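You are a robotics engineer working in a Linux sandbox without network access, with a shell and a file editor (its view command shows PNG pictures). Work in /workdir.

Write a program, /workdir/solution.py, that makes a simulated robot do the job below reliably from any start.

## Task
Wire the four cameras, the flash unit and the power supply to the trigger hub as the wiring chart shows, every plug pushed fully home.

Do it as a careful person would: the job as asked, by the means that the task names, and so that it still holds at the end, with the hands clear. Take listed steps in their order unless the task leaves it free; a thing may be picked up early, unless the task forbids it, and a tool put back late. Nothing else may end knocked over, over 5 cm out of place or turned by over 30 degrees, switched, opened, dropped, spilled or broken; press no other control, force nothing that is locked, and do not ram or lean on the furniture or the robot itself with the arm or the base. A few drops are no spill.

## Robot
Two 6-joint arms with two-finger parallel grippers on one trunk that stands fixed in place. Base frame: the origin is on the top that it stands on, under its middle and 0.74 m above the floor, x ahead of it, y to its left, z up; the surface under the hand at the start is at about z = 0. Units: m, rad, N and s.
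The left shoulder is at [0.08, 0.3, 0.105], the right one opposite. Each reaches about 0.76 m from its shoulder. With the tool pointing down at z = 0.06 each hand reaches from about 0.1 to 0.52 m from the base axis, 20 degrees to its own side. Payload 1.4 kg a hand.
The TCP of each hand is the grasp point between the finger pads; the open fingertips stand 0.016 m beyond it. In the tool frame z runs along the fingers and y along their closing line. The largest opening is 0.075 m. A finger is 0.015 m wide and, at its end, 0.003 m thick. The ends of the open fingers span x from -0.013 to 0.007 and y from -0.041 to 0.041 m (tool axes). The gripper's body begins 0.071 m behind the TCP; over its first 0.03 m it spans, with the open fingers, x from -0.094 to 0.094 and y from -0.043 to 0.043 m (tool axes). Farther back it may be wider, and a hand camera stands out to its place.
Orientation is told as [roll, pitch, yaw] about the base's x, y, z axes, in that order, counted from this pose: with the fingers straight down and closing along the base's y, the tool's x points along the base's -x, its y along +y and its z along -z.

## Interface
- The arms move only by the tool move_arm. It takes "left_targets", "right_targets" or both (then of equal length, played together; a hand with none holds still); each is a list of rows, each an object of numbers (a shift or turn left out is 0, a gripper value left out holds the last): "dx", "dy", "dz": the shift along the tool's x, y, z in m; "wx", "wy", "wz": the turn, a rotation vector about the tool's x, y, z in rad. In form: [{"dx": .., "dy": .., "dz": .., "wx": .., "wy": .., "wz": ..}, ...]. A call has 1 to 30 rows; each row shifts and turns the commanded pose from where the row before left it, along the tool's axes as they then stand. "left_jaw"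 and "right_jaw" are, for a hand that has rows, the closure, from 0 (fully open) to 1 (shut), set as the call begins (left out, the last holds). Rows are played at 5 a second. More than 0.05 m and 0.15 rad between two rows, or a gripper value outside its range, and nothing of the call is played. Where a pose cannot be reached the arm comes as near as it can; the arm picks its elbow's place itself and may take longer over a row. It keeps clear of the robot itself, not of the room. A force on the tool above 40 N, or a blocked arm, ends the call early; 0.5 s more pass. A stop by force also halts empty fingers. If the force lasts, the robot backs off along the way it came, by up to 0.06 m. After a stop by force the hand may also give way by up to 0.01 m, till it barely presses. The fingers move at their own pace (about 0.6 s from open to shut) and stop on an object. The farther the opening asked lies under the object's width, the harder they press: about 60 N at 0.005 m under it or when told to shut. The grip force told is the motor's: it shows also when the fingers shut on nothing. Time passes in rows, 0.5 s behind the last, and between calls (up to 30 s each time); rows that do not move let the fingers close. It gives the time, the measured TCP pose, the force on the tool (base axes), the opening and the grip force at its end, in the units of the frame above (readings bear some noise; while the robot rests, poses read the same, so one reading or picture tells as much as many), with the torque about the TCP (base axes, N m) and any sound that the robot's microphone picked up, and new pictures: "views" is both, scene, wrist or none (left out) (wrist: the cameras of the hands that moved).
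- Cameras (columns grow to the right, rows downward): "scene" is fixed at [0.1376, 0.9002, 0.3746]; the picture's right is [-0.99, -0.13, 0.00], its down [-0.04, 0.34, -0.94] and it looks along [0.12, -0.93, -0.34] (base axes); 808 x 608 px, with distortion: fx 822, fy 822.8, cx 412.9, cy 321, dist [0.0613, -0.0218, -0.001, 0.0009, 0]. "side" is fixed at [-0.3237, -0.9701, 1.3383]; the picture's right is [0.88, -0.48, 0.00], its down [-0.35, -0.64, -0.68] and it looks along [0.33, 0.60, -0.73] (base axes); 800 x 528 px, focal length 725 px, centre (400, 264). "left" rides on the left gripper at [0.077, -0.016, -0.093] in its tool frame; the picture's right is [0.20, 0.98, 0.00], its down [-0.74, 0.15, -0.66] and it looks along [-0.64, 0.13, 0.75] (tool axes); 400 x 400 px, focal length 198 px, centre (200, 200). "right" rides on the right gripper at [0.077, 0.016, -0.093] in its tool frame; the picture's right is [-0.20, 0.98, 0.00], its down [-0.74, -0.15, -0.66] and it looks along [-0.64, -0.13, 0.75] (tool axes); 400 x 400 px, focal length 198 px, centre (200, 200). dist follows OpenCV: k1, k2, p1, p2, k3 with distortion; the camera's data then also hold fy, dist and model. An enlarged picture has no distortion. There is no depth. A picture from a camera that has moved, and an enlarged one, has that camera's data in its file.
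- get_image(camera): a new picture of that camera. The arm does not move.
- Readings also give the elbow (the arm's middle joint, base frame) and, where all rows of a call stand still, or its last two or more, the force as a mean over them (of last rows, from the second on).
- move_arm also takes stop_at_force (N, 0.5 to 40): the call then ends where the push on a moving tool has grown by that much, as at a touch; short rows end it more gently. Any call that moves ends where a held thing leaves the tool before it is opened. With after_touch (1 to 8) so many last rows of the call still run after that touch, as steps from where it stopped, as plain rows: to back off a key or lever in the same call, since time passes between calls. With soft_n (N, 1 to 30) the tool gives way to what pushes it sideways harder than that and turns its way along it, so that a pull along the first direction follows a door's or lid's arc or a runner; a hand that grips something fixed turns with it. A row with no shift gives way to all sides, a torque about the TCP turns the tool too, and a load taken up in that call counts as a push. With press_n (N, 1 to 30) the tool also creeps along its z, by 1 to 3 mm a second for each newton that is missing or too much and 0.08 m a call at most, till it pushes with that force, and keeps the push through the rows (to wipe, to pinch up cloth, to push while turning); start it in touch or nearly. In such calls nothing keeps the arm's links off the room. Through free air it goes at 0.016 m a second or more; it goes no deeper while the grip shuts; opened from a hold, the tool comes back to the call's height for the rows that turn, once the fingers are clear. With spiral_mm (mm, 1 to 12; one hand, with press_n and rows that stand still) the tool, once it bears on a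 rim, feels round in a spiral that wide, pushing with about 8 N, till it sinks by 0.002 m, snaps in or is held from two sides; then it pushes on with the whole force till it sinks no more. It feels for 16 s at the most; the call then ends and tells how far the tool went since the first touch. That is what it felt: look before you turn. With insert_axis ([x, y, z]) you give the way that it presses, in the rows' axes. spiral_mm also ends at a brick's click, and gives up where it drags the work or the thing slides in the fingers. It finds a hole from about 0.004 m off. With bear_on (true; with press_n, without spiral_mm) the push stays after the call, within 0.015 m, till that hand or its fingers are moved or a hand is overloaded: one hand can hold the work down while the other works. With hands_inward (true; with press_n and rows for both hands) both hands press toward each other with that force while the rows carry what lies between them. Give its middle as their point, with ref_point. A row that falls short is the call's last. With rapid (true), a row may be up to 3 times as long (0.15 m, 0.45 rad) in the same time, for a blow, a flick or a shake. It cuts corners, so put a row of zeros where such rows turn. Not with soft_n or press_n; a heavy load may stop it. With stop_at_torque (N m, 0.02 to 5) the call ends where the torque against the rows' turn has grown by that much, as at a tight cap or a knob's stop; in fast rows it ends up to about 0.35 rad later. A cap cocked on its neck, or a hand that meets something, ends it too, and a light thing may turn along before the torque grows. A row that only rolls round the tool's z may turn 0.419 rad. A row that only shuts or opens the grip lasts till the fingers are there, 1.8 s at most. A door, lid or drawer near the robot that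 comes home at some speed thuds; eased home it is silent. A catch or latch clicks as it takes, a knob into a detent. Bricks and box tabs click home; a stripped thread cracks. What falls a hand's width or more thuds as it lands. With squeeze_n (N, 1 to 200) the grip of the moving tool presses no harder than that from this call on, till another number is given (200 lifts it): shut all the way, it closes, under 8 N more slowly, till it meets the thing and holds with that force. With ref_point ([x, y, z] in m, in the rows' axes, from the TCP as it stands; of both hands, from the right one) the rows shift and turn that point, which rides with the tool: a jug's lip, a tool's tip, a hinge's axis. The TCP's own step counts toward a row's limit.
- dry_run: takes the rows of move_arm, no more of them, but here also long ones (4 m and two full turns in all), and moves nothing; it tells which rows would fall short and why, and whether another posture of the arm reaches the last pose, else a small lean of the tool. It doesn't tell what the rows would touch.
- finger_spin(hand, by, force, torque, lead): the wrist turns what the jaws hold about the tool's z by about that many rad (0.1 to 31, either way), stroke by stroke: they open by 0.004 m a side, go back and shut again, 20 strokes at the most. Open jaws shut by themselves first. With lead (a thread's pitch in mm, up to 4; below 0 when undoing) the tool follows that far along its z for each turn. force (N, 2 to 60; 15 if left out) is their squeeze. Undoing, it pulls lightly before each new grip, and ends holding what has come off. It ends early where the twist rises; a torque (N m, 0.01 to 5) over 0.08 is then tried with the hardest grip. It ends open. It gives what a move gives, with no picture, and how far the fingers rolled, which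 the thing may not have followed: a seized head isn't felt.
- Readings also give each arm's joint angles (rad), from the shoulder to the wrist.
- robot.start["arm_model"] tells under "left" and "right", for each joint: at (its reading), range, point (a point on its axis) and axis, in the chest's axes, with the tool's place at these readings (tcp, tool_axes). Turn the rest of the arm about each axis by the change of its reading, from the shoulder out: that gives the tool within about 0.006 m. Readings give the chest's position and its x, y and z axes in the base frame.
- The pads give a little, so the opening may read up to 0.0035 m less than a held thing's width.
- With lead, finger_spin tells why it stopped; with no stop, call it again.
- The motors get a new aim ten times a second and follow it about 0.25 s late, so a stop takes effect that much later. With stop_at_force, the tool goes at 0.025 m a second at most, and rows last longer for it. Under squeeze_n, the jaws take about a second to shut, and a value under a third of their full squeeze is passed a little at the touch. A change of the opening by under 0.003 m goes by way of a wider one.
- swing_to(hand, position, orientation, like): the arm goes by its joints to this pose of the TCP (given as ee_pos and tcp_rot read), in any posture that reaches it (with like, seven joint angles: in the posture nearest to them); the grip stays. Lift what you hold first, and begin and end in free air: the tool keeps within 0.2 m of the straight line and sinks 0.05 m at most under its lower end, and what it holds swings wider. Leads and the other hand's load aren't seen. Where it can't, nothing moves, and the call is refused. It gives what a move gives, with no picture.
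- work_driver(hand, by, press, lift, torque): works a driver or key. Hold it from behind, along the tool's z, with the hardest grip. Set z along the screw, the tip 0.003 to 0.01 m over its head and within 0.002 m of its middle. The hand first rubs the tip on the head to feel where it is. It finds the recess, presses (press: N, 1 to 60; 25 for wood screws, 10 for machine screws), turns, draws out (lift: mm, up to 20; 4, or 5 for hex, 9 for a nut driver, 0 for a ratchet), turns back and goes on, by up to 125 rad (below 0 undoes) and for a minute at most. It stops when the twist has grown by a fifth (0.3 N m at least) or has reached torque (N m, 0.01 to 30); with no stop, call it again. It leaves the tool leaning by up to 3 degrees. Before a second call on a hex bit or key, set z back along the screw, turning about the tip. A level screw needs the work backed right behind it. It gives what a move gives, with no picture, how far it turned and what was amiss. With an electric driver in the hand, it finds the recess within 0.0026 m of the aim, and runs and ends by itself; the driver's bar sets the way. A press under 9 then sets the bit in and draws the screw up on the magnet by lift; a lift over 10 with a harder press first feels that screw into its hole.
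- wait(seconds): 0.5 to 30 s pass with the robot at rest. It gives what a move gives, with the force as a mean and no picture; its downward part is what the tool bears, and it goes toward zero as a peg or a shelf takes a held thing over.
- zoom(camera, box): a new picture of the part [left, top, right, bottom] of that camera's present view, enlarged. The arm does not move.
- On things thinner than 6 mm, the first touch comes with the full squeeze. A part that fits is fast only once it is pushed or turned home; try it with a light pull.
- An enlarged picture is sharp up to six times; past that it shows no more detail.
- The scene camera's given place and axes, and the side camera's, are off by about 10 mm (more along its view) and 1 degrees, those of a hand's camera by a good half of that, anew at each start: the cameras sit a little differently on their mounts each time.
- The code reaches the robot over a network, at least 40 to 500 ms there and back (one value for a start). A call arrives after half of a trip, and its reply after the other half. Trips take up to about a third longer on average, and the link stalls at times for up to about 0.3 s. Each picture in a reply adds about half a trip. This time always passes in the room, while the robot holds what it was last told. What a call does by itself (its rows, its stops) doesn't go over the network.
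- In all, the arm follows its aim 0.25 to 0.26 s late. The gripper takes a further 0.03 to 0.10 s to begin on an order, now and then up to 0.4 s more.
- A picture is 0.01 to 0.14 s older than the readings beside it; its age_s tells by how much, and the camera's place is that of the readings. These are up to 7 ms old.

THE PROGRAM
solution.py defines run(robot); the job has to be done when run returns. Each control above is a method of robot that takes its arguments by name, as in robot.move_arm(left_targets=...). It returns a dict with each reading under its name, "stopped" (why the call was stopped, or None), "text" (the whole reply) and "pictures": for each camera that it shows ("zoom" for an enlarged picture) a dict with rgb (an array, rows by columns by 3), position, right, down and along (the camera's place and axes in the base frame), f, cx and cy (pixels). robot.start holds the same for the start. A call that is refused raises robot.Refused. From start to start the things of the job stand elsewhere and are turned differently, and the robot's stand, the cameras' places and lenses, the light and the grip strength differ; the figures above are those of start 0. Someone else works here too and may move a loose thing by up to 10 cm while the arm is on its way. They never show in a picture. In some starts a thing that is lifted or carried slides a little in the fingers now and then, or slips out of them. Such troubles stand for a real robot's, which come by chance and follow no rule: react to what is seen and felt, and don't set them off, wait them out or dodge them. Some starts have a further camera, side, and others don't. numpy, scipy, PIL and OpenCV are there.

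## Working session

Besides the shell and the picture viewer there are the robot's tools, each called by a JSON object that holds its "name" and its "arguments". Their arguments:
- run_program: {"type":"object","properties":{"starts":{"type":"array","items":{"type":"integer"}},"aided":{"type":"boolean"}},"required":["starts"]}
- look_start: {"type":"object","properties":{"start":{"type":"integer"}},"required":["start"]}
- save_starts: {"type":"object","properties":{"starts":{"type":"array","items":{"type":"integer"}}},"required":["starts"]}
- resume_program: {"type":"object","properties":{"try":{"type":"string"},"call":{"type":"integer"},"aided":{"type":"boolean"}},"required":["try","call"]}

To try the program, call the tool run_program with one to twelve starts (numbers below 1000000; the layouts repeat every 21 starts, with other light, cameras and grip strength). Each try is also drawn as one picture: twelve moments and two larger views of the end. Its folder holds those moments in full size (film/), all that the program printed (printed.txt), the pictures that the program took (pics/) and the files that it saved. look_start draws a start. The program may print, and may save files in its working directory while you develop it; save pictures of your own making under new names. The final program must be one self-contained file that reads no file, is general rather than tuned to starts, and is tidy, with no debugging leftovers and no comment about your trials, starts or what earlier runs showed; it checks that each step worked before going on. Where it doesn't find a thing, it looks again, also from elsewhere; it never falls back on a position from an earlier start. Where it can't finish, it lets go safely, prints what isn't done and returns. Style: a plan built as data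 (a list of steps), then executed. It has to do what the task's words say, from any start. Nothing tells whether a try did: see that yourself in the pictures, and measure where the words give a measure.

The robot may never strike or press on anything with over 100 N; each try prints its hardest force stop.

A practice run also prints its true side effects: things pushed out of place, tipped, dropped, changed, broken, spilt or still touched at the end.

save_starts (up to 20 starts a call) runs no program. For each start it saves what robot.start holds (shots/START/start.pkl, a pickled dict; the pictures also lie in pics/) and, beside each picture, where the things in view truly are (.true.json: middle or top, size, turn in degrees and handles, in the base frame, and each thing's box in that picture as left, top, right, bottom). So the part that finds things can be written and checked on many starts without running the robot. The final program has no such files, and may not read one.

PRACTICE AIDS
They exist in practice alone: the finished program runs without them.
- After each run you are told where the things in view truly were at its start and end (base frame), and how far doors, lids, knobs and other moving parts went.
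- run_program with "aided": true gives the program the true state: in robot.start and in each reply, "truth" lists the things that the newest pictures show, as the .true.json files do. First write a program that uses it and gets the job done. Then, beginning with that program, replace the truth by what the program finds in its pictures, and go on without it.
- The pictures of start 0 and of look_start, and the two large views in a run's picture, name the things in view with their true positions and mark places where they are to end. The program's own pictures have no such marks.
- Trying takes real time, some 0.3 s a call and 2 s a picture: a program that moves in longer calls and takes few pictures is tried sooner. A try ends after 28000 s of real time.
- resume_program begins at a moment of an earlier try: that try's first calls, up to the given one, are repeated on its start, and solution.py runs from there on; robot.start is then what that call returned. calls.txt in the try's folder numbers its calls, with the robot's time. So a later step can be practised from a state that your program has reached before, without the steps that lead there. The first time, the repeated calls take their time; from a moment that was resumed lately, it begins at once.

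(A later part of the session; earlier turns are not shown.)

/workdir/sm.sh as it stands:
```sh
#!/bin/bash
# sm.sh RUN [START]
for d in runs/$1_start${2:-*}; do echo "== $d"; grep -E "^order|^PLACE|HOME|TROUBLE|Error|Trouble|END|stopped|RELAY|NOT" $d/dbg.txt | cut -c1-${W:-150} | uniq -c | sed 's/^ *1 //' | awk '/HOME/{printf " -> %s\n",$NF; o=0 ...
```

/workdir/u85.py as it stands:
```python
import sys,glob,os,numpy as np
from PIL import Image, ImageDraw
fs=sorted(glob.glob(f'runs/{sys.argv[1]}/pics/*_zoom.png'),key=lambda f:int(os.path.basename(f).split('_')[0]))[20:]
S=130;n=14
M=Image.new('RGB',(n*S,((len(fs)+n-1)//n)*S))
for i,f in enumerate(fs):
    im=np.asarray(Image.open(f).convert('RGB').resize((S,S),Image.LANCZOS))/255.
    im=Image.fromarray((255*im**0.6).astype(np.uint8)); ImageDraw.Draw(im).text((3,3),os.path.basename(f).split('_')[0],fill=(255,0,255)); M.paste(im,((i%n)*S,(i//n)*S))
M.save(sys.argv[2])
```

{"name": "run_program", "arguments": {"starts": [5151,5172,5193,5214,5235,5256,5149,5170,5158,5145,5148,5156]}}

```text
start 5151: the program ran to its end; ended at 1559 s after 845 calls; force stops 0; side effects: none; picture: runs/050_start5151/film.png
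truly, at the start (base frame, m): power lead middle [0.234, 0.338, 0.003]; power plug middle [0.328, 0.394, 0.006], turned -76.0 degrees; power plug middle [0.344, 0.33, 0.006], turned -82.0 degrees; sync lead middle [0.273, -0.335, 0.003]; sync plug middle [0.364, -0.27, 0.006], turned -73.0 degrees; sync plug middle [0.385, -0.335, 0.006], turned -73.0 degrees; data lead middle [0.225, 0.239, 0.003]; data plug middle [0.321, 0.28, 0.006], turned -86.0 degrees; data plug middle [0.336, 0.219, 0.006], turned -89.0 degrees; data lead middle [0.24, 0.067, 0.004]; data plug middle [0.328, 0.133, 0.006], turned -71.0 degrees; data plug middle [0.349, 0.069, 0.006], turned -72.0 degrees; data lead middle [0.216, 0.002, 0.004]; data plug middle [0.326, 0.001, 0.006], turned -107.0 degrees; data plug middle [0.303, -0.063, 0.006], turned -109.0 degrees; data lead middle [0.327, -0.089, 0.003]
truly, at the end (base frame, m): power lead middle [0.328, 0.24, 0.03]; power plug middle [0.421, 0.34, 0.05], turned -90.0 degrees; power plug middle [0.421, 0.14, 0.05], turned -90.0 degrees; sync lead middle [0.329, -0.159, 0.027]; sync plug middle [0.423, -0.06, 0.05], turned -90.0 degrees; sync plug middle [0.423, -0.26, 0.049], turned -91.0 degrees; data lead middle [0.325, 0.184, 0.028]; data plug middle [0.421, 0.268, 0.05], turned -90.0 degrees; data plug middle [0.421, 0.1, 0.05], turned -90.0 degrees; data lead middle [0.327, 0.115, 0.028]; data plug middle [0.421, 0.205, 0.05], turned -90.0 degrees; data plug middle [0.421, 0.06, 0.05], turned -90.0 degrees; data lead middle [0.344, -0.028, 0.029]; data plug middle [0.421, -0.02, 0.05], turned -91.0 degrees; data plug middle [0.421, -0.125, 0.05], turned -90.0 degrees; data lead middle [0.347, -0.109, 0.028]
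plug in one end of the lead of the yellow camera: a cable lies across the plug
make room for the lead of the blue camera: a cable lies across the plug
plug in the other end of the lead of the blue camera: something is in the fingers' way
All six leads are plugged in.

start 5172: the program ran to its end; ended at 883 s after 527 calls; force stops 1, the hardest at 40 N; side effects: none; picture: runs/050_start5172/film.png
truly, at the start (base frame, m): power lead middle [0.234, 0.338, 0.003]; power plug middle [0.328, 0.394, 0.006], turned -76.0 degrees; power plug middle [0.344, 0.33, 0.006], turned -82.0 degrees; sync lead middle [0.273, -0.335, 0.003]; sync plug middle [0.364, -0.27, 0.006], turned -73.0 degrees; sync plug middle [0.385, -0.335, 0.006], turned -73.0 degrees; data lead middle [0.225, 0.239, 0.003]; data plug middle [0.321, 0.28, 0.006], turned -86.0 degrees; data plug middle [0.336, 0.219, 0.006], turned -89.0 degrees; data lead middle [0.24, 0.067, 0.004]; data plug middle [0.328, 0.133, 0.006], turned -71.0 degrees; data plug middle [0.349, 0.069, 0.006], turned -72.0 degrees; data lead middle [0.216, 0.002, 0.004]; data plug middle [0.326, 0.001, 0.006], turned -107.0 degrees; data plug middle [0.303, -0.063, 0.006], turned -109.0 degrees; data lead middle [0.327, -0.089, 0.003]
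truly, at the end (base frame, m): power lead middle [0.234, 0.338, 0.003]; power plug middle [0.328, 0.394, 0.006], turned -76.0 degrees; power plug middle [0.344, 0.33, 0.006], turned -82.0 degrees; sync lead middle [0.273, -0.335, 0.003]; sync plug middle [0.364, -0.27, 0.006], turned -73.0 degrees; sync plug middle [0.385, -0.335, 0.006], turned -73.0 degrees; data lead middle [0.225, 0.239, 0.003]; data plug middle [0.321, 0.28, 0.006], turned -86.0 degrees; data plug middle [0.336, 0.219, 0.006], turned -89.0 degrees; data lead middle [0.324, 0.124, 0.028]; data plug middle [0.421, 0.205, 0.05], turned -90.0 degrees; data plug middle [0.421, 0.06, 0.05], turned -90.0 degrees; data lead middle [0.331, 0.023, 0.028]; data plug middle [0.421, -0.02, 0.049], turned -91.0 degrees; data plug middle [0.421, 0.02, 0.05], turned -90.0 degrees; data lead middle [0.321, -0.091, 0.043]
plug in the other end of the lead of the blue camera: the right arm stopped: stopped in row 13 (right hand): the force on the tool passed its limit at 40 N (the readings are from after the stop); the commanded pose is now the measured one
plug in the other end of the lead of the yellow camera: the plug is no longer where it was seen
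plug in the other end of the lead of the yellow camera: the plug lies otherwise than it seemed
plug in the other end of the lead of the yellow camera: the plug lies otherwise than it seemed
plug in the other end of the lead of the yellow camera: the plug lies otherwise than it seemed
plug in the other end of the lead of the yellow camera: the plug lies otherwise than it seemed
plug in the other end of the lead of the yellow camera: the plug lies otherwise than it seemed
plug in the other end of the lead of the yellow camera: the plug lies otherwise than it seemed
plug in the other end of the lead of the yellow camera: the plug lies otherwise than it seemed
plug in the other end of the lead of the yellow camera: the plug lies otherwise than it seemed
plug in the other end of the lead of the yellow camera: the plug lies otherwise than it seemed
plug in the other end of the lead of the yellow camera: the plug lies otherwise than it seemed
plug in the other end of the lead of the yellow camera: the plug lies otherwise than it seemed
plug in the other end of the lead of the yellow camera: the plug lies otherwise than it seemed
plug in the other end of the lead of the yellow camera: the plug lies otherwise than it seemed
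plug in the other end of the lead of the yellow camera: the plug is no longer where it was seen
plug in the other end of the lead of the yellow camera: the plug is no longer where it was seen
Not done: plug in the other end of the lead of the yellow camera; plug in one end of the lead of the flash unit; plug in the other end of the lead of the flash unit; plug in one end of the lead of the red camera; plug in the other end of the lead of the red camera; plug in one end of the lead of the power supply; plug in the other end of the lead of the power supply; make sure that every plug is still home

start 5193: the program ran to its end; ended at 1481 s after 876 calls; force stops 0; side effects: none; picture: runs/050_start5193/film.png
truly, at the start (base frame, m): power lead middle [0.234, 0.338, 0.003]; power plug middle [0.328, 0.394, 0.006], turned -76.0 degrees; power plug middle [0.344, 0.33, 0.006], turned -82.0 degrees; sync lead middle [0.273, -0.335, 0.003]; sync plug middle [0.364, -0.27, 0.006], turned -73.0 degrees; sync plug middle [0.385, -0.335, 0.006], turned -73.0 degrees; data lead middle [0.225, 0.239, 0.003]; data plug middle [0.321, 0.28, 0.006], turned -86.0 degrees; data plug middle [0.336, 0.219, 0.006], turned -89.0 degrees; data lead middle [0.24, 0.067, 0.004]; data plug middle [0.328, 0.133, 0.006], turned -71.0 degrees; data plug middle [0.349, 0.069, 0.006], turned -72.0 degrees; data lead middle [0.216, 0.002, 0.004]; data plug middle [0.326, 0.001, 0.006], turned -107.0 degrees; data plug middle [0.303, -0.063, 0.006], turned -109.0 degrees; data lead middle [0.327, -0.089, 0.003]
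truly, at the end (base frame, m): power lead middle [0.329, 0.24, 0.029]; power plug middle [0.421, 0.34, 0.05], turned -90.0 degrees; power plug middle [0.421, 0.14, 0.05], turned -90.0 degrees; sync lead middle [0.329, -0.159, 0.028]; sync plug middle [0.423, -0.06, 0.05], turned -90.0 degrees; sync plug middle [0.423, -0.26, 0.05], turned -90.0 degrees; data lead middle [0.326, 0.184, 0.026]; data plug middle [0.421, 0.268, 0.05], turned -90.0 degrees; data plug middle [0.421, 0.1, 0.05], turned -90.0 degrees; data lead middle [0.327, 0.116, 0.025]; data plug middle [0.421, 0.205, 0.05], turned -90.0 degrees; data plug middle [0.421, 0.06, 0.049], turned -90.0 degrees; data lead middle [0.341, -0.029, 0.03]; data plug middle [0.421, -0.019, 0.05], turned -92.0 degrees; data plug middle [0.421, -0.125, 0.05], turned -92.0 degrees; data lead middle [0.341, -0.101, 0.027]
plug in one end of the lead of the yellow camera: a cable lies across the plug
make room for the lead of the blue camera: a cable lies across the plug
plug in the other end of the lead of the blue camera: something is in the fingers' way
plug in the other end of the lead of the blue camera: something is in the fingers' way
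All six leads are plugged in.

start 5214: the program ran to its end; ended at 1021 s after 589 calls; force stops 0; side effects: none; picture: runs/050_start5214/film.png
truly, at the start (base frame, m): power lead middle [0.234, 0.338, 0.003]; power plug middle [0.328, 0.394, 0.006], turned -76.0 degrees; power plug middle [0.344, 0.33, 0.006], turned -82.0 degrees; sync lead middle [0.273, -0.335, 0.003]; sync plug middle [0.364, -0.27, 0.006], turned -73.0 degrees; sync plug middle [0.385, -0.335, 0.006], turned -73.0 degrees; data lead middle [0.225, 0.239, 0.003]; data plug middle [0.321, 0.28, 0.006], turned -86.0 degrees; data plug middle [0.336, 0.219, 0.006], turned -89.0 degrees; data lead middle [0.24, 0.067, 0.004]; data plug middle [0.328, 0.133, 0.006], turned -71.0 degrees; data plug middle [0.349, 0.069, 0.006], turned -72.0 degrees; data lead middle [0.216, 0.002, 0.004]; data plug middle [0.326, 0.001, 0.006], turned -107.0 degrees; data plug middle [0.303, -0.063, 0.006], turned -109.0 degrees; data lead middle [0.327, -0.089, 0.003]
truly, at the end (base frame, m): power lead middle [0.234, 0.338, 0.003]; power plug middle [0.328, 0.394, 0.006], turned -76.0 degrees; power plug middle [0.344, 0.33, 0.006], turned -82.0 degrees; sync lead middle [0.273, -0.335, 0.003]; sync plug middle [0.364, -0.27, 0.006], turned -73.0 degrees; sync plug middle [0.385, -0.335, 0.006], turned -73.0 degrees; data lead middle [0.225, 0.239, 0.003]; data plug middle [0.321, 0.28, 0.006], turned -86.0 degrees; data plug middle [0.336, 0.219, 0.006], turned -89.0 degrees; data lead middle [0.332, 0.106, 0.029]; data plug middle [0.421, 0.205, 0.05], turned -90.0 degrees; data plug middle [0.421, 0.059, 0.05], turned -87.0 degrees; data lead middle [0.302, -0.012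, 0.014]; data plug middle [0.421, -0.02, 0.05], turned -90.0 degrees; data plug middle [0.351, -0.101, 0.006], turned -112.0 degrees; data lead middle [0.323, -0.109, 0.03]
plug in the other end of the lead of the blue camera: the right arm stopped: stopped in row 13 (right hand): the held thing left the tool; the commanded pose is now the measured one
plug in the other end of the lead of the blue camera: the fingers did not get hold of the plug alone
plug in the other end of the lead of the blue camera: the fingers did not get hold of the plug alone
plug in the other end of the lead of the blue camera: the fingers did not get hold of the plug alone
plug in the other end of the lead of the blue camera: the plug cannot be reached in this way
plug in the other end of the lead of the blue camera: the plug lies otherwise than it seemed
plug in the other end of the lead of the blue camera: the plug lies otherwise than it seemed
plug in the other end of the lead of the blue camera: the plug lies otherwise than it seemed
plug in the other end of the lead of the blue camera: the plug lies otherwise than it seemed
plug in the other end of the lead of the blue camera: the plug lies otherwise than it seemed
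plug in the other end of the lead of the blue camera: the plug lies otherwise than it seemed
plug in the other end of the lead of the blue camera: the plug lies otherwise than it seemed
plug in the other end of the lead of the blue camera: the plug lies otherwise than it seemed
plug in the other end of the lead of the blue camera: the plug lies otherwise than it seemed
Not done: plug in the other end of the lead of the blue camera; plug in one end of the lead of the yellow camera; plug in the other end of the lead of the yellow camera; plug in one end of the lead of the flash unit; plug in the other end of the lead of the flash unit; plug in one end of the lead of the red camera; plug in the other end of the lead of the red camera; plug in one end of the lead of the power supply; plug in the other end of the lead of the power supply; make sure that every plug is still home

start 5235: the program ran to its end; ended at 1935 s after 985 calls; force stops 0; side effects: none; picture: runs/050_start5235/film.png
truly, at the start (base frame, m): power lead middle [0.234, 0.338, 0.003]; power plug middle [0.328, 0.394, 0.006], turned -76.0 degrees; power plug middle [0.344, 0.33, 0.006], turned -82.0 degrees; sync lead middle [0.273, -0.335, 0.003]; sync plug middle [0.364, -0.27, 0.006], turned -73.0 degrees; sync plug middle [0.385, -0.335, 0.006], turned -73.0 degrees; data lead middle [0.225, 0.239, 0.003]; data plug middle [0.321, 0.28, 0.006], turned -86.0 degrees; data plug middle [0.336, 0.219, 0.006], turned -89.0 degrees; data lead middle [0.24, 0.067, 0.004]; data plug middle [0.328, 0.133, 0.006], turned -71.0 degrees; data plug middle [0.349, 0.069, 0.006], turned -72.0 degrees; data lead middle [0.216, 0.002, 0.004]; data plug middle [0.326, 0.001, 0.006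], turned -107.0 degrees; data plug middle [0.303, -0.063, 0.006], turned -109.0 degrees; data lead middle [0.327, -0.089, 0.003]
truly, at the end (base frame, m): power lead middle [0.329, 0.24, 0.03]; power plug middle [0.421, 0.34, 0.05], turned -90.0 degrees; power plug middle [0.421, 0.14, 0.05], turned -90.0 degrees; sync lead middle [0.329, -0.16, 0.027]; sync plug middle [0.423, -0.06, 0.05], turned -90.0 degrees; sync plug middle [0.423, -0.26, 0.049], turned -90.0 degrees; data lead middle [0.325, 0.184, 0.028]; data plug middle [0.421, 0.268, 0.05], turned -90.0 degrees; data plug middle [0.421, 0.1, 0.05], turned -90.0 degrees; data lead middle [0.327, 0.116, 0.026]; data plug middle [0.421, 0.205, 0.05], turned -90.0 degrees; data plug middle [0.421, 0.06, 0.049], turned -90.0 degrees; data lead middle [0.341, -0.03, 0.029]; data plug middle [0.421, -0.02, 0.05], turned -90.0 degrees; data plug middle [0.421, -0.125, 0.05], turned -90.0 degrees; data lead middle [0.34, -0.101, 0.026]
plug in one end of the lead of the yellow camera: a cable lies across the plug
plug in one end of the lead of the yellow camera: the fingers did not get hold of the plug alone
plug in one end of the lead of the yellow camera: something is in the fingers' way
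make room for the lead of the blue camera: a cable lies across the plug
plug in the other end of the lead of the blue camera: the plug cannot be reached in this way
All six leads are plugged in.

start 5256: the program ran to its end; ended at 881 s after 569 calls; force stops 0; side effects: none; picture: runs/050_start5256/film.png
truly, at the start (base frame, m): power lead middle [0.234, 0.338, 0.003]; power plug middle [0.328, 0.394, 0.006], turned -76.0 degrees; power plug middle [0.344, 0.33, 0.006], turned -82.0 degrees; sync lead middle [0.273, -0.335, 0.003]; sync plug middle [0.364, -0.27, 0.006], turned -73.0 degrees; sync plug middle [0.385, -0.335, 0.006], turned -73.0 degrees; data lead middle [0.225, 0.239, 0.003]; data plug middle [0.321, 0.28, 0.006], turned -86.0 degrees; data plug middle [0.336, 0.219, 0.006], turned -89.0 degrees; data lead middle [0.24, 0.067, 0.004]; data plug middle [0.328, 0.133, 0.006], turned -71.0 degrees; data plug middle [0.349, 0.069, 0.006], turned -72.0 degrees; data lead middle [0.216, 0.002, 0.004]; data plug middle [0.326, 0.001, 0.006], turned -107.0 degrees; data plug middle [0.303, -0.063, 0.006], turned -109.0 degrees; data lead middle [0.327, -0.089, 0.003]
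truly, at the end (base frame, m): power lead middle [0.234, 0.338, 0.003]; power plug middle [0.328, 0.394, 0.006], turned -76.0 degrees; power plug middle [0.344, 0.33, 0.006], turned -82.0 degrees; sync lead middle [0.273, -0.335, 0.003]; sync plug middle [0.364, -0.27, 0.006], turned -73.0 degrees; sync plug middle [0.385, -0.335, 0.006], turned -73.0 degrees; data lead middle [0.225, 0.239, 0.003]; data plug middle [0.321, 0.28, 0.006], turned -86.0 degrees; data plug middle [0.336, 0.219, 0.006], turned -89.0 degrees; data lead middle [0.327, 0.114, 0.03]; data plug middle [0.421, 0.205, 0.05], turned -90.0 degrees; data plug middle [0.421, 0.06, 0.05], turned -90.0 degrees; data lead middle [0.295, 0.004, 0.015]; data plug middle [0.421, -0.02, 0.049], turned -90.0 degrees; data plug middle [0.306, -0.104, 0.006], turned -150.0 degrees; data lead middle [0.321, -0.11, 0.023]
plug in the other end of the lead of the blue camera: the plug lies otherwise than it seemed
plug in the other end of the lead of the blue camera: the plug is no longer where it was seen
plug in the other end of the lead of the blue camera: the plug lies otherwise than it seemed
plug in the other end of the lead of the blue camera: the plug is no longer where it was seen
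plug in the other end of the lead of the blue camera: the plug lies otherwise than it seemed
plug in the other end of the lead of the blue camera: the plug is no longer where it was seen
plug in the other end of the lead of the blue camera: the plug is no longer where it was seen
plug in the other end of the lead of the blue camera: the plug is no longer where it was seen
plug in the other end of the lead of the blue camera: the plug lies otherwise than it seemed
plug in the other end of the lead of the blue camera: the plug is no longer where it was seen
plug in the other end of the lead of the blue camera: the plug lies otherwise than it seemed
plug in the other end of the lead of the blue camera: the plug is no longer where it was seen
plug in the other end of the lead of the blue camera: the plug lies otherwise than it seemed
plug in the other end of the lead of the blue camera: the plug is no longer where it was seen
plug in the other end of the lead of the blue camera: the plug lies otherwise than it seemed
plug in the other end of the lead of the blue camera: the plug is no longer where it was seen
Not done: plug in the other end of the lead of the blue camera; plug in one end of the lead of the yellow camera; plug in the other end of the lead of the yellow camera; plug in one end of the lead of the flash unit; plug in the other end of the lead of the flash unit; plug in one end of the lead of the red camera; plug in the other end of the lead of the red camera; plug in one end of the lead of the power supply; plug in the other end of the lead of the power supply; make sure that every plug is still home

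start 5149: the program ran to its end; ended at 1662 s after 932 calls; force stops 0; side effects: none; picture: runs/050_start5149/film.png
truly, at the start (base frame, m): power lead middle [0.228, 0.423, 0.003]; power plug middle [0.334, 0.394, 0.006], turned -124.0 degrees; power plug middle [0.296, 0.337, 0.006], turned -122.0 degrees; sync lead middle [0.261, -0.239, 0.003]; sync plug middle [0.36, -0.187, 0.006], turned -80.0 degrees; sync plug middle [0.371, -0.254, 0.006], turned -80.0 degrees; data lead middle [0.287, 0.327, 0.003]; data plug middle [0.395, 0.342, 0.006], turned -101.0 degrees; data plug middle [0.383, 0.275, 0.006], turned -100.0 degrees; data lead middle [0.23, 0.153, 0.004]; data plug middle [0.31, 0.23, 0.006], turned -64.0 degrees; data plug middle [0.338, 0.167, 0.006], turned -63.0 degrees; data lead middle [0.266, 0.09, 0.004]; data plug middle [0.373, 0.118, 0.006], turned -94.0 degrees; data plug middle [0.368, 0.051, 0.006], turned -94.0 degrees; data lead middle [0.207, -0.057, 0.003]
truly, at the end (base frame, m): power lead middle [0.329, 0.34, 0.028]; power plug middle [0.421, 0.44, 0.049], turned -90.0 degrees; power plug middle [0.421, 0.24, 0.05], turned -90.0 degrees; sync lead middle [0.328, -0.059, 0.029]; sync plug middle [0.423, 0.04, 0.05], turned -90.0 degrees; sync plug middle [0.423, -0.16, 0.049], turned -91.0 degrees; data lead middle [0.326, 0.287, 0.025]; data plug middle [0.421, 0.368, 0.05], turned -90.0 degrees; data plug middle [0.421, 0.2, 0.05], turned -90.0 degrees; data lead middle [0.339, 0.199, 0.027]; data plug middle [0.421, 0.305, 0.05], turned -90.0 degrees; data plug middle [0.421, 0.16, 0.05], turned -90.0 degrees; data lead middle [0.329, 0.056, 0.027]; data plug middle [0.421, 0.08, 0.05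], turned -91.0 degrees; data plug middle [0.421, -0.025, 0.05], turned -90.0 degrees; data lead middle [0.33, 0.016, 0.029]
plug in the other end of the lead of the green camera: something is in the fingers' way
All six leads are plugged in.

start 5170: the program ran to its end; ended at 1639 s after 841 calls; force stops 0; side effects: none; picture: runs/050_start5170/film.png
truly, at the start (base frame, m): power lead middle [0.228, 0.423, 0.003]; power plug middle [0.334, 0.394, 0.006], turned -124.0 degrees; power plug middle [0.296, 0.337, 0.006], turned -122.0 degrees; sync lead middle [0.261, -0.239, 0.003]; sync plug middle [0.36, -0.187, 0.006], turned -80.0 degrees; sync plug middle [0.371, -0.254, 0.006], turned -80.0 degrees; data lead middle [0.287, 0.327, 0.003]; data plug middle [0.395, 0.342, 0.006], turned -101.0 degrees; data plug middle [0.383, 0.275, 0.006], turned -100.0 degrees; data lead middle [0.23, 0.153, 0.004]; data plug middle [0.31, 0.23, 0.006], turned -64.0 degrees; data plug middle [0.338, 0.167, 0.006], turned -63.0 degrees; data lead middle [0.266, 0.09, 0.004]; data plug middle [0.373, 0.118, 0.006], turned -94.0 degrees; data plug middle [0.368, 0.051, 0.006], turned -94.0 degrees; data lead middle [0.207, -0.057, 0.003]
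truly, at the end (base frame, m): power lead middle [0.333, 0.325, 0.03]; power plug middle [0.421, 0.44, 0.05], turned -90.0 degrees; power plug middle [0.421, 0.24, 0.049], turned -90.0 degrees; sync lead middle [0.328, -0.059, 0.03]; sync plug middle [0.423, 0.04, 0.05], turned -90.0 degrees; sync plug middle [0.423, -0.16, 0.049], turned -91.0 degrees; data lead middle [0.328, 0.297, 0.025]; data plug middle [0.421, 0.368, 0.049], turned -90.0 degrees; data plug middle [0.421, 0.2, 0.05], turned -90.0 degrees; data lead middle [0.336, 0.2, 0.031]; data plug middle [0.421, 0.305, 0.05], turned -90.0 degrees; data plug middle [0.421, 0.16, 0.05], turned -90.0 degrees; data lead middle [0.329, 0.058, 0.028]; data plug middle [0.421, 0.08, 0.05], turned -90.0 degrees; data plug middle [0.421, -0.025, 0.05], turned -91.0 degrees; data lead middle [0.33, 0.016, 0.03]
All six leads are plugged in.

start 5158: the program ran to its end; ended at 1476 s after 979 calls; force stops 0; side effects: none; picture: runs/050_start5158/film.png
truly, at the start (base frame, m): power lead middle [0.293, 0.271, 0.003]; power plug middle [0.373, 0.297, 0.006], turned -62.0 degrees; power plug middle [0.405, 0.237, 0.006], turned -62.0 degrees; sync lead middle [0.278, -0.282, 0.004]; sync plug middle [0.39, -0.272, 0.006], turned -102.0 degrees; sync plug middle [0.374, -0.338, 0.006], turned -104.0 degrees; data lead middle [0.177, 0.244, 0.003]; data plug middle [0.286, 0.237, 0.006], turned -111.0 degrees; data plug middle [0.262, 0.174, 0.006], turned -111.0 degrees; data lead middle [0.27, 0.143, 0.003]; data plug middle [0.383, 0.172, 0.006], turned -125.0 degrees; data plug middle [0.344, 0.116, 0.006], turned -125.0 degrees; data lead middle [0.271, 0.027, 0.003]; data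 plug middle [0.38, 0.018, 0.006], turned -113.0 degrees; data plug middle [0.354, -0.045, 0.006], turned -113.0 degrees; data lead middle [0.236, -0.208, 0.003]
truly, at the end (base frame, m): power lead middle [0.335, 0.256, 0.026]; power plug middle [0.421, 0.34, 0.049], turned -90.0 degrees; power plug middle [0.421, 0.14, 0.049], turned -90.0 degrees; sync lead middle [0.328, -0.159, 0.03]; sync plug middle [0.423, -0.06, 0.05], turned -90.0 degrees; sync plug middle [0.423, -0.26, 0.049], turned -90.0 degrees; data lead middle [0.326, 0.184, 0.026]; data plug middle [0.421, 0.268, 0.05], turned -90.0 degrees; data plug middle [0.421, 0.1, 0.05], turned -90.0 degrees; data lead middle [0.336, 0.103, 0.026]; data plug middle [0.421, 0.205, 0.05], turned -90.0 degrees; data plug middle [0.421, 0.06, 0.05], turned -90.0 degrees; data lead middle [0.321, -0.073, 0.025]; data plug middle [0.421, -0.02, 0.05], turned -90.0 degrees; data plug middle [0.421, -0.125, 0.05], turned -90.0 degrees; data lead middle [0.33, -0.083, 0.029]
make room for the lead of the green camera: the plug lies otherwise than it seemed
make room for the lead of the green camera: the plug cannot be reached in this way
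All six leads are plugged in.

start 5145: the program ran to its end; ended at 1205 s after 674 calls; force stops 0; side effects: none; picture: runs/050_start5145/film.png
truly, at the start (base frame, m): power lead middle [0.245, 0.35, 0.003]; power plug middle [0.329, 0.421, 0.006], turned -68.0 degrees; power plug middle [0.355, 0.358, 0.006], turned -68.0 degrees; sync lead middle [0.253, -0.32, 0.003]; sync plug middle [0.356, -0.275, 0.006], turned -84.0 degrees; sync plug middle [0.362, -0.343, 0.006], turned -84.0 degrees; data lead middle [0.176, 0.259, 0.003]; data plug middle [0.284, 0.237, 0.006], turned -120.0 degrees; data plug middle [0.25, 0.178, 0.006], turned -120.0 degrees; data lead middle [0.216, 0.138, 0.003]; data plug middle [0.327, 0.121, 0.006], turned -122.0 degrees; data plug middle [0.291, 0.063, 0.006], turned -122.0 degrees; data lead middle [0.279, 0.052, 0.003]; data plug middle [0.387, 0.037, 0.006], turned -116.0 degrees; data plug middle [0.358, -0.024, 0.006], turned -116.0 degrees; data lead middle [0.256, -0.184, 0.003]
truly, at the end (base frame, m): power lead middle [0.329, 0.24, 0.029]; power plug middle [0.421, 0.34, 0.049], turned -90.0 degrees; power plug middle [0.421, 0.14, 0.049], turned -90.0 degrees; sync lead middle [0.328, -0.159, 0.029]; sync plug middle [0.423, -0.06, 0.05], turned -90.0 degrees; sync plug middle [0.423, -0.26, 0.049], turned -91.0 degrees; data lead middle [0.325, 0.184, 0.027]; data plug middle [0.421, 0.268, 0.05], turned -90.0 degrees; data plug middle [0.421, 0.1, 0.05], turned -90.0 degrees; data lead middle [0.324, 0.126, 0.026]; data plug middle [0.421, 0.205, 0.05], turned -90.0 degrees; data plug middle [0.421, 0.06, 0.05], turned -90.0 degrees; data lead middle [0.322, -0.075, 0.024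]; data plug middle [0.421, -0.02, 0.05], turned -90.0 degrees; data plug middle [0.421, -0.125, 0.049], turned -90.0 degrees; data lead middle [0.331, -0.084, 0.028]
All six leads are plugged in.

start 5148: the program ran to its end; ended at 1647 s after 752 calls; force stops 0; side effects: none; picture: runs/050_start5148/film.png
truly, at the start (base frame, m): power lead middle [0.342, 0.419, 0.003]; power plug middle [0.446, 0.455, 0.006], turned -89.0 degrees; power plug middle [0.447, 0.387, 0.006], turned -89.0 degrees; sync lead middle [0.233, -0.321, 0.003]; sync plug middle [0.329, -0.263, 0.006], turned -76.0 degrees; sync plug middle [0.345, -0.329, 0.006], turned -76.0 degrees; data lead middle [0.277, 0.152, 0.004]; data plug middle [0.34, 0.241, 0.006], turned -54.0 degrees; data plug middle [0.38, 0.186, 0.006], turned -53.0 degrees; data lead middle [0.256, 0.117, 0.004]; data plug middle [0.364, 0.115, 0.006], turned -109.0 degrees; data plug middle [0.345, 0.054, 0.006], turned -109.0 degrees; data lead middle [0.307, 0.038, 0.003]; data plug middle [0.411, 0.072, 0.006], turned -90.0 degrees; data plug middle [0.411, 0.004, 0.006], turned -90.0 degrees; data lead middle [0.261, -0.165, 0.003]
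truly, at the end (base frame, m): power lead middle [0.329, 0.24, 0.029]; power plug middle [0.421, 0.34, 0.049], turned -90.0 degrees; power plug middle [0.421, 0.14, 0.05], turned -90.0 degrees; sync lead middle [0.328, -0.159, 0.031]; sync plug middle [0.423, -0.06, 0.05], turned -90.0 degrees; sync plug middle [0.423, -0.26, 0.05], turned -90.0 degrees; data lead middle [0.326, 0.184, 0.027]; data plug middle [0.421, 0.268, 0.05], turned -90.0 degrees; data plug middle [0.421, 0.1, 0.05], turned -90.0 degrees; data lead middle [0.324, 0.134, 0.025]; data plug middle [0.421, 0.205, 0.049], turned -90.0 degrees; data plug middle [0.421, 0.06, 0.05], turned -90.0 degrees; data lead middle [0.321, -0.072, 0.025]; data plug middle [0.421, -0.02, 0.05], turned -90.0 degrees; data plug middle [0.421, -0.125, 0.049], turned -90.0 degrees; data lead middle [0.331, -0.084, 0.029]
plug in the other end of the lead of the flash unit: the plug sits too deep in the fingers
All six leads are plugged in.

start 5156: the program ran to its end; ended at 1304 s after 746 calls; force stops 0; side effects: none; picture: runs/050_start5156/film.png
truly, at the start (base frame, m): power lead middle [0.206, 0.323, 0.029]; power plug middle [0.296, 0.383, 0.006], turned 17.0 degrees; power plug middle [0.305, 0.302, 0.01], turned -13.0 degrees; sync lead middle [0.257, -0.306, 0.003]; sync plug middle [0.357, -0.256, 0.006], turned -82.0 degrees; sync plug middle [0.367, -0.324, 0.006], turned -82.0 degrees; data lead middle [0.247, 0.249, 0.003]; data plug middle [0.355, 0.27, 0.006], turned -97.0 degrees; data plug middle [0.346, 0.203, 0.006], turned -96.0 degrees; data lead middle [0.221, 0.089, 0.004]; data plug middle [0.321, 0.133, 0.006], turned -84.0 degrees; data plug middle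 [0.328, 0.067, 0.006], turned -84.0 degrees; data lead middle [0.279, 0.025, 0.003]; data plug middle [0.388, 0.023, 0.006], turned -107.0 degrees; data plug middle [0.367, -0.041, 0.006], turned -109.0 degrees; data lead middle [0.288, -0.152, 0.003]
truly, at the end (base frame, m): power lead middle [0.328, 0.241, 0.035]; power plug middle [0.421, 0.34, 0.049], turned -90.0 degrees; power plug middle [0.421, 0.14, 0.05], turned -167.0 degrees; sync lead middle [0.329, -0.159, 0.029]; sync plug middle [0.423, -0.06, 0.05], turned -90.0 degrees; sync plug middle [0.423, -0.26, 0.049], turned -91.0 degrees; data lead middle [0.326, 0.184, 0.025]; data plug middle [0.421, 0.268, 0.05], turned -90.0 degrees; data plug middle [0.421, 0.1, 0.05], turned -90.0 degrees; data lead middle [0.324, 0.133, 0.026]; data plug middle [0.421, 0.205, 0.05], turned -90.0 degrees; data plug middle [0.421, 0.06, 0.05], turned -90.0 degrees; data lead middle [0.323, -0.079, 0.023]; data plug middle [0.421, -0.02, 0.049], turned -90.0 degrees; data plug middle [0.421, -0.125, 0.049], turned -90.0 degrees; data lead middle [0.331, -0.085, 0.027]
All six leads are plugged in.
```

```bash
cd /workdir && for s in 5172 5214 5256; do ./sm.sh 050 $s | cut -c1-170; done; grep -E "OTHERWISE|hover" runs/050_start5172/dbg.txt | tail -14;  grep -E "OTHERWISE|hover" runs/050_start5214/dbg.txt | tail -14;  grep -E "OTHERWISE|hover" runs/050_start5256/dbg.txt | tail -14; for s in 5172 5214 5256; do python u85.py 050_start$s v/s$s.png; done; cat maps.py pk.py
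```

```text
== runs/050_start5172
order 10.0 [('green', 92), ('blue', -44), ('yellow', -40), ('flash', -310), ('red', 239), ('power', 352)]
PLACE data [-81.3  28.7   5.5] 20 -> CAM 2 left -0.5 1000 -> 1
RELAY data [-31.3 -42.5   5.5] 0 -> [-95.   -5.    5.5] 11 left -0.5 0.026 0.0 CAM 3
PLACE data [-103.8  -41.3    5.5] -20 -> CAM 4 right -0.5 61 -> 1
PLACE data [-91.3 101.2   5.5] 40 -> camera 2 from the left left -0.5 81 -> 1
PLACE data [ -36.3 -108.8    5.5] -5 -> camera 4 from the left right -0.5 49 -> 1
PLACE data [-126.3 -143.8    5.5] -55 -> CAM 3 right -0.5 86
TROUBLE the right arm stopped: stopped in row 13 (right hand): the force on the tool passed its limit at 40 N (the readings are from after the stop); 
PLACE data [-117.5 -157.5    5.5] -65 -> CAM 3 right -0.5 72 -> 1
PLACE data [-126.3 -140.     5.5] -35 -> camera 3 from the left right -0.5 21
TROUBLE the plug is no longer where it was seen
RELAY data [-50.  -13.8   5.5] 15 -> [-107.5 -113.8    5.5] -28 right -0.5 0.05 0 camera 3 from the left
TROUBLE the plug lies otherwise than it seemed
RELAY data [-56.7 -10.5   6.9] 49 -> [-95.  -10.5   5.5] 7 right -0.5 0.076 0 camera 3 from the left
TROUBLE the plug lies otherwise than it seemed
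RELAY data [-46.4   0.5   5.1] -77 -> [-95.  -12.    5.5] 7 left -0.5 0.063 0 camera 3 from the left
TROUBLE the plug lies otherwise than it seemed
RELAY data [-50.4 -16.6   8.3] 47 -> [ -95.  -104.1    5.5] -19 right -0.5 0.076 0.4 camera 3 from the left
TROUBLE the plug lies otherwise than it seemed
RELAY data [-50.4  -0.    5.6] -38 -> [-95.  -12.5   5.5] 7 left -0.5 0.063 0 camera 3 from the left
TROUBLE the plug lies otherwise than it seemed
RELAY data [-44.3 -14.2   6.4] 64 -> [-107.5 -114.2    5.5] -29 right -0.5 0.09 0 camera 3 from the left
TROUBLE the plug lies otherwise than it seemed
RELAY data [-49.6   2.9   5.3] -69 -> [-95.   -9.6   5.5] 8 left -0.5 0.063 0 camera 3 from the left
TROUBLE the plug lies otherwise than it seemed
RELAY data [-49.  -17.5   7.5] 55 -> [-107.5 -117.5    5.5] -29 right -0.5 0.076 -0.4 camera 3 from the left
TROUBLE the plug lies otherwise than it seemed
RELAY data [-44.9  -6.2   5.7] -74 -> [-95.   -6.2   5.5] 9 left -0.5 0.076 0 camera 3 from the left
TROUBLE the plug lies otherwise than it seemed
RELAY data [-49.9 -18.2   7.6] 50 -> [ -95.  -105.7    5.5] -19 right -0.5 0.076 -0.4 camera 3 from the left
TROUBLE the plug lies otherwise than it seemed
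RELAY data [-44.3  -6.6   6.1] -77 -> [-95.   -6.6   5.5] 9 left -0.5 0.076 0 camera 3 from the left
TROUBLE the plug lies otherwise than it seemed
RELAY data [-49.6 -19.6   6.6] 48 -> [-107.5 -119.6    5.5] -30 right -0.5 0.076 0 camera 3 from the left
TROUBLE the plug lies otherwise than it seemed
RELAY data [-46.3  -1.2   5.9] -71 -> [-95.  -13.7   5.5] 7 left -0.5 0.076 0.4 camera 3 from the left
TROUBLE the plug lies otherwise than it seemed
RELAY data [-46.2 -19.7   5.4] 63 -> [-107.5 -119.7    5.5] -30 right -0.5 0.09 0 camera 3 from the left
TROUBLE the plug is no longer where it was seen
RELAY data [-47.5 -13.8   5.5] -20 -> [-107.5 -113.8    5.5] -28 right -0.5 0.063 0 camera 3 from the left
TROUBLE the plug is no longer where it was seen
NOT DONE 5
END 572 cpu 29
== runs/050_start5214
order 10.07 [('green', 92), ('blue', -44), ('yellow', -41), ('flash', -311), ('red', 237), ('power', 352)]
PLACE data [-83.8  26.2   5.5] 15 -> CAM 2 left -0.5 1000 -> 1
RELAY data [-31.3 -42.5   5.5] 0 -> [-95.   -5.    5.5] 11 left -0.5 0.026 0.0 CAM 3
PLACE data [-116.3  -37.5    5.5] -20 -> CAM 4 right -0.5 59 -> 1
PLACE data [-96.3  97.5   5.5] 40 -> camera 2 from the left left -0.5 78 -> 1
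PLACE data [ -35.  -108.8    5.5] -5 -> camera 4 from the left right -0.5 49 -> 1
PLACE data [-126.3 -146.3    5.5] -60 -> CAM 3 right -0.5 84
TROUBLE the right arm stopped: stopped in row 13 (right hand): the held thing left the tool; the commanded pose is now the measured one
RELAY data [ -53.8 -100.     5.5] -25 -> [ -57.5 -125.     5.5] 15 right -0.5 0.05 0 CAM 3
TROUBLE the fingers did not get hold of the plug alone
RELAY data [-50.  -97.5   5.5] -25 -> [ -57.5 -135.     5.5] 12 right -0.5 0.063 0 CAM 3
TROUBLE the fingers did not get hold of the plug alone
RELAY data [ -55.  -102.5    5.5] -35 -> [ -70.  -127.5    5.5] 21 right -0.5 0.076 0 CAM 3
TROUBLE the fingers did not get hold of the plug alone
PLACE data [ -53.8 -103.8    5.5] -30 -> CAM 3 right -0.6 44
TROUBLE the plug cannot be reached in this way
RELAY data [ -53.3 -102.7    6.3] -35 -> [ -57.5 -127.7    5.5] 14 right -0.5 0.063 0.4 CAM 3
PLACE data [-73.8   7.5   5.5] 60 -> CAM 3 right -0.5 15
TROUBLE the plug lies otherwise than it seemed
RELAY data [-79.5  25.3   4.3] 33 -> [-82.5 -24.7   5.5] 46 left -0.5 0.026 0.0 CAM 3
PLACE data [-65.  -12.5   5.5] 10 -> CAM 3 left -0.5 34
TROUBLE the plug lies otherwise than it seemed
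RELAY data [-62.7 -13.2   5.8] 54 -> [-95.  -25.7   5.5] 46 left 0 0.05 0.4 CAM 3
TROUBLE the plug lies otherwise than it seemed
PLACE data [-70.2  -8.1   4.6] 13 -> CAM 3 left -0.5 30
TROUBLE the plug lies otherwise than it seemed
RELAY data [-63.1 -13.6   6. ] 52 -> [-95.  -26.1   5.5] 46 left 0 0.05 0.4 CAM 3
TROUBLE the plug lies otherwise than it seemed
PLACE data [-70.1  -8.5   4.5] 13 -> CAM 3 left -0.5 30
TROUBLE the plug lies otherwise than it seemed
RELAY data [-63.8 -14.    6.1] 52 -> [-107.5  -14.     5.5] 46 left 0 0.05 0.4 CAM 3
TROUBLE the plug lies otherwise than it seemed
PLACE data [-69.7  -7.8   3.4] 13 -> CAM 3 left -0.5 30
TROUBLE the plug lies otherwise than it seemed
RELAY data [-62.6 -13.2   6.4] 54 -> [-95.  -25.7   5.5] 46 left 0 0.05 0.4 CAM 3
TROUBLE the plug lies otherwise than it seemed
NOT DONE 4
END 693 cpu 28
== runs/050_start5256
order 9.97 [('green', 92), ('blue', -43), ('yellow', -40), ('flash', -311), ('red', 239), ('power', 352)]
PLACE data [-85.   27.5   5.5] 20 -> CAM 2 left -0.5 1000 -> 1
RELAY data [-31.3 -42.5   5.5] 0 -> [-95.   -5.    5.5] 11 left -0.5 0.026 0.0 CAM 3
PLACE data [-101.3  -42.5    5.5] -20 -> CAM 4 right -0.5 63 -> 1
PLACE data [-92.5 102.5   5.5] 40 -> camera 2 from the left left -0.5 83 -> 1
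PLACE data [ -36.3 -108.8    5.5] -10 -> camera 4 from the left right -0.5 49 -> 1
RELAY data [-55.  -23.8   5.5] 25 -> [-107.5  -11.3    5.5] 46 left -0.5 0.063 0 CAM 3
TROUBLE the plug lies otherwise than it seemed
PLACE data [-59.4 -14.6   5. ] -11 -> CAM 3 left -0.6 36
TROUBLE the plug is no longer where it was seen
RELAY data [-56.3 -25.    5.5] 30 -> [-107.5  -12.5    5.5] 46 left -0.5 0.063 0 CAM 3
TROUBLE the plug lies otherwise than it seemed
RELAY data [-61.6 -10.8   6. ] -14 -> [-95.  -10.8   5.5] 46 left -0.5 0.05 0 CAM 3
TROUBLE the plug is no longer where it was seen
RELAY data [-56.3 -23.8   5.5] 25 -> [-107.5  -11.3    5.5] 46 left -0.5 0.063 0 CAM 3
TROUBLE the plug lies otherwise than it seemed
RELAY data [-59.7 -13.2   4.8] -16 -> [-95.  -25.7   5.5] 46 left -0.5 0.05 0 CAM 3
TROUBLE the plug is no longer where it was seen
RELAY data [-45.  -20.    5.5] -15 -> [-120.    -7.5    5.5] 46 left -0.5 0.05 0 CAM 3
TROUBLE the plug is no longer where it was seen
RELAY data [-57.5 -18.8   5.5] -175 -> [-157.5   -6.3    5.5] 46 left -0.4 0.003 3.1 CAM 3
TROUBLE the plug is no longer where it was seen
RELAY data [-56.3 -23.8   5.5] 25 -> [-107.5  -11.3    5.5] 46 left -0.5 0.063 0 CAM 3
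TROUBLE the plug lies otherwise than it seemed
RELAY data [-58.5 -13.8   4.9] -10 -> [-95.  -26.3   5.5] 46 left -0.5 0.05 0 CAM 3
TROUBLE the plug is no longer where it was seen
RELAY data [-57.5 -26.3   5.5] 30 -> [-107.5  -13.8    5.5] 46 left -0.5 0.063 0 CAM 3
TROUBLE the plug lies otherwise than it seemed
RELAY data [-59.6  -9.7   5.3] -13 -> [-95.   -9.7   5.5] 46 left -0.5 0.05 0 CAM 3
TROUBLE the plug is no longer where it was seen
RELAY data [-56.3 -23.8   5.5] 25 -> [-107.5  -11.3    5.5] 46 left -0.5 0.063 0 CAM 3
TROUBLE the plug lies otherwise than it seemed
RELAY data [-57.9 -13.8   5. ] -10 -> [-107.5  -13.8    5.5] 46 left -0.5 0.05 0 CAM 3
TROUBLE the plug is no longer where it was seen
RELAY data [-55.  -21.3   5.5] 50 -> [-107.5   -8.8    5.5] 46 right -0.5 0.076 0 CAM 3
TROUBLE the plug lies otherwise than it seemed
RELAY data [-55.6 -14.9   5.7] -29 -> [-107.5  -14.9    5.5] 46 left -0.5 0.063 0 CAM 3
TROUBLE the plug is no longer where it was seen
NOT DONE 4
END 553 cpu 30
   hover [-11.3  -5.8   5.5] [ -38.4  -48.4 -125.5] z 5.9 [0.32, 0.34, 0.18, 0.06]
   OTHERWISE 57.3 -1.3
   hover [-11.6   3.    2.3] [ 40.3  50.2 118.6] z 7.3 [0.38, 0.4, 0.12, 0.07]
   OTHERWISE 56.3 1.5
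   hover [-9.7 -5.8  5.9] [ -37.8  -46.6 -122.4] z 5.6 [0.32, 0.29, 0.03, 0.04]
   OTHERWISE 57.1 -9.3
   hover [-10.5   3.1   1.3] [ 39.8  47.6 120.8] z 6.3 [0.4, 0.4, 0.18, 0.07]
   OTHERWISE 57.6 2.4
   hover [-5.  -2.3  1.4] [ -39.   -48.5 -113.9] z 5.1 [0.47, 0.34, 0.07, 0.01]
   OTHERWISE 60.4 -1.0
   hover [-6.3  3.7  1.9] [ 32.8  45.8 131.7] z 6.5 [0.32, 0.4, 0.08, 0.04, 0.03, 0.01]
   OTHERWISE 65.6 -1.6
   hover [0.2, 0.08, 0.02, 0.0]
   hover [0.07, 0.07, 0.05, 0.01]
   hover [-3.6 -0.4 -0.9] [-32.1  -1.1 -41.2] z 4.3 [0.56, 0.43, 0.05, 0.04]
   OTHERWISE 23.3 2.0
   hover [2.4 1.5 1.3] [33.8  2.9 39.7] z 5.0 [0.22, 0.13, 0.05, 0.01]
   OTHERWISE 22.7 0.3
   hover [-3.3 -0.5 -0.9] [-33.2  -3.7 -39.9] z 4.2 [0.54, 0.4, 0.05, 0.04]
   OTHERWISE 22.5 1.9
   hover [1.7 1.8 1.4] [33.9  4.5 39.8] z 5.1 [0.22, 0.13, 0.03, 0.02, 0.06, 0.02]
   OTHERWISE 22.3 1.0
   hover [-1.8 -1.  -1.5] [-26.3  -8.6 -39.3] z 3.4 [0.46, 0.38, 0.02, 0.04]
   OTHERWISE 22.9 1.1
   hover [2.3 2.  2.1] [26.8  9.4 40.4] z 5.2 [0.23, 0.14, 0.07, 0.02]
   OTHERWISE 23.7 -1.2
   hover [-3.4 -1.  -1. ] [-33.5  -5.8 -40.8] z 4.2 [0.54, 0.41, 0.04, 0.04]
   OTHERWISE 22.9 1.6
   hover [0.09, 0.06, 0.01, 0.0]
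   hover [0.16, 0.11, 0.15, 0.15]
   hover [-0.5  1.9 -1.3] [-13.6   7.4 -34.8] z 4.2 [0.25, 0.18, 0.2, 0.03, 0.07, 0.01]
   OTHERWISE 22.6 21.9
   hover [0.12, 0.12, 0.04, 0.01]
   hover [ 2.8  6.  -0.6] [-20.4   9.5 -41.7] z 4.9 [0.23, 0.18, 0.05, 0.03, 0.05, 0.01]
   OTHERWISE 31.6 21.5
   hover [0.06, 0.06, 0.0, 0.0]
   hover [ 0.2  1.7 -1.3] [-11.4   7.1 -34.4] z 4.2 [0.26, 0.18, 0.22, 0.03, 0.07, 0.01]
   OTHERWISE 22.3 21.7
   hover [0.12, 0.12, 0.01, 0.01]
   hover [-6.9 -9.2 -0.2] [ -4.6   6.1 -79.2] z 5.3 [0.23, 0.16, 0.23, 0.14, 0.05, 0.01]
   OTHERWISE 34.1 17.6
   hover [0.11, 0.09, 0.11, 0.0, 0.04, 0.01]
from dev import *
from u8 import draw
run=sys.argv[1]; K=kept(run); T=[i for i,e in enumerate(K) if e[0]=='table']
sel=[int(a) for a in sys.argv[2:]] or T
out=[]
for i in sel[:16]:
    e=K[i]; M=TableMap(e[1],*TABLE_AREA); im=np.ascontiguousarray(draw(M,e[3])[55:300,130:800]); cv2.putText(im,str(i),(4,14),0,.5,(0,255,255)); out.append(cv2.resize(im,None,fx=.75,fy=.75,interpolation=cv2.INTER_AREA))
print(T); mont(out,'v/a.png',3)
from dev import *
K=kept(sys.argv[1]); out=[]
for i in map(int,sys.argv[2:]):
    e=K[i]
    if e[0]=='socket':
        im=overlay(e[1],None,None,0.8,f'{i} socket'); p=(e[1].project(e[3])+.5)*0.8; cv2.circle(im,(int(319-p[0]),int(319-p[1])),3,(0,255,0),1); out.append(im)
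    else: out.append(overlay(e[1],e[2],e[3],0.8,f'{i} {e[0]}'))
mont(out,'v/a.png',4)
```

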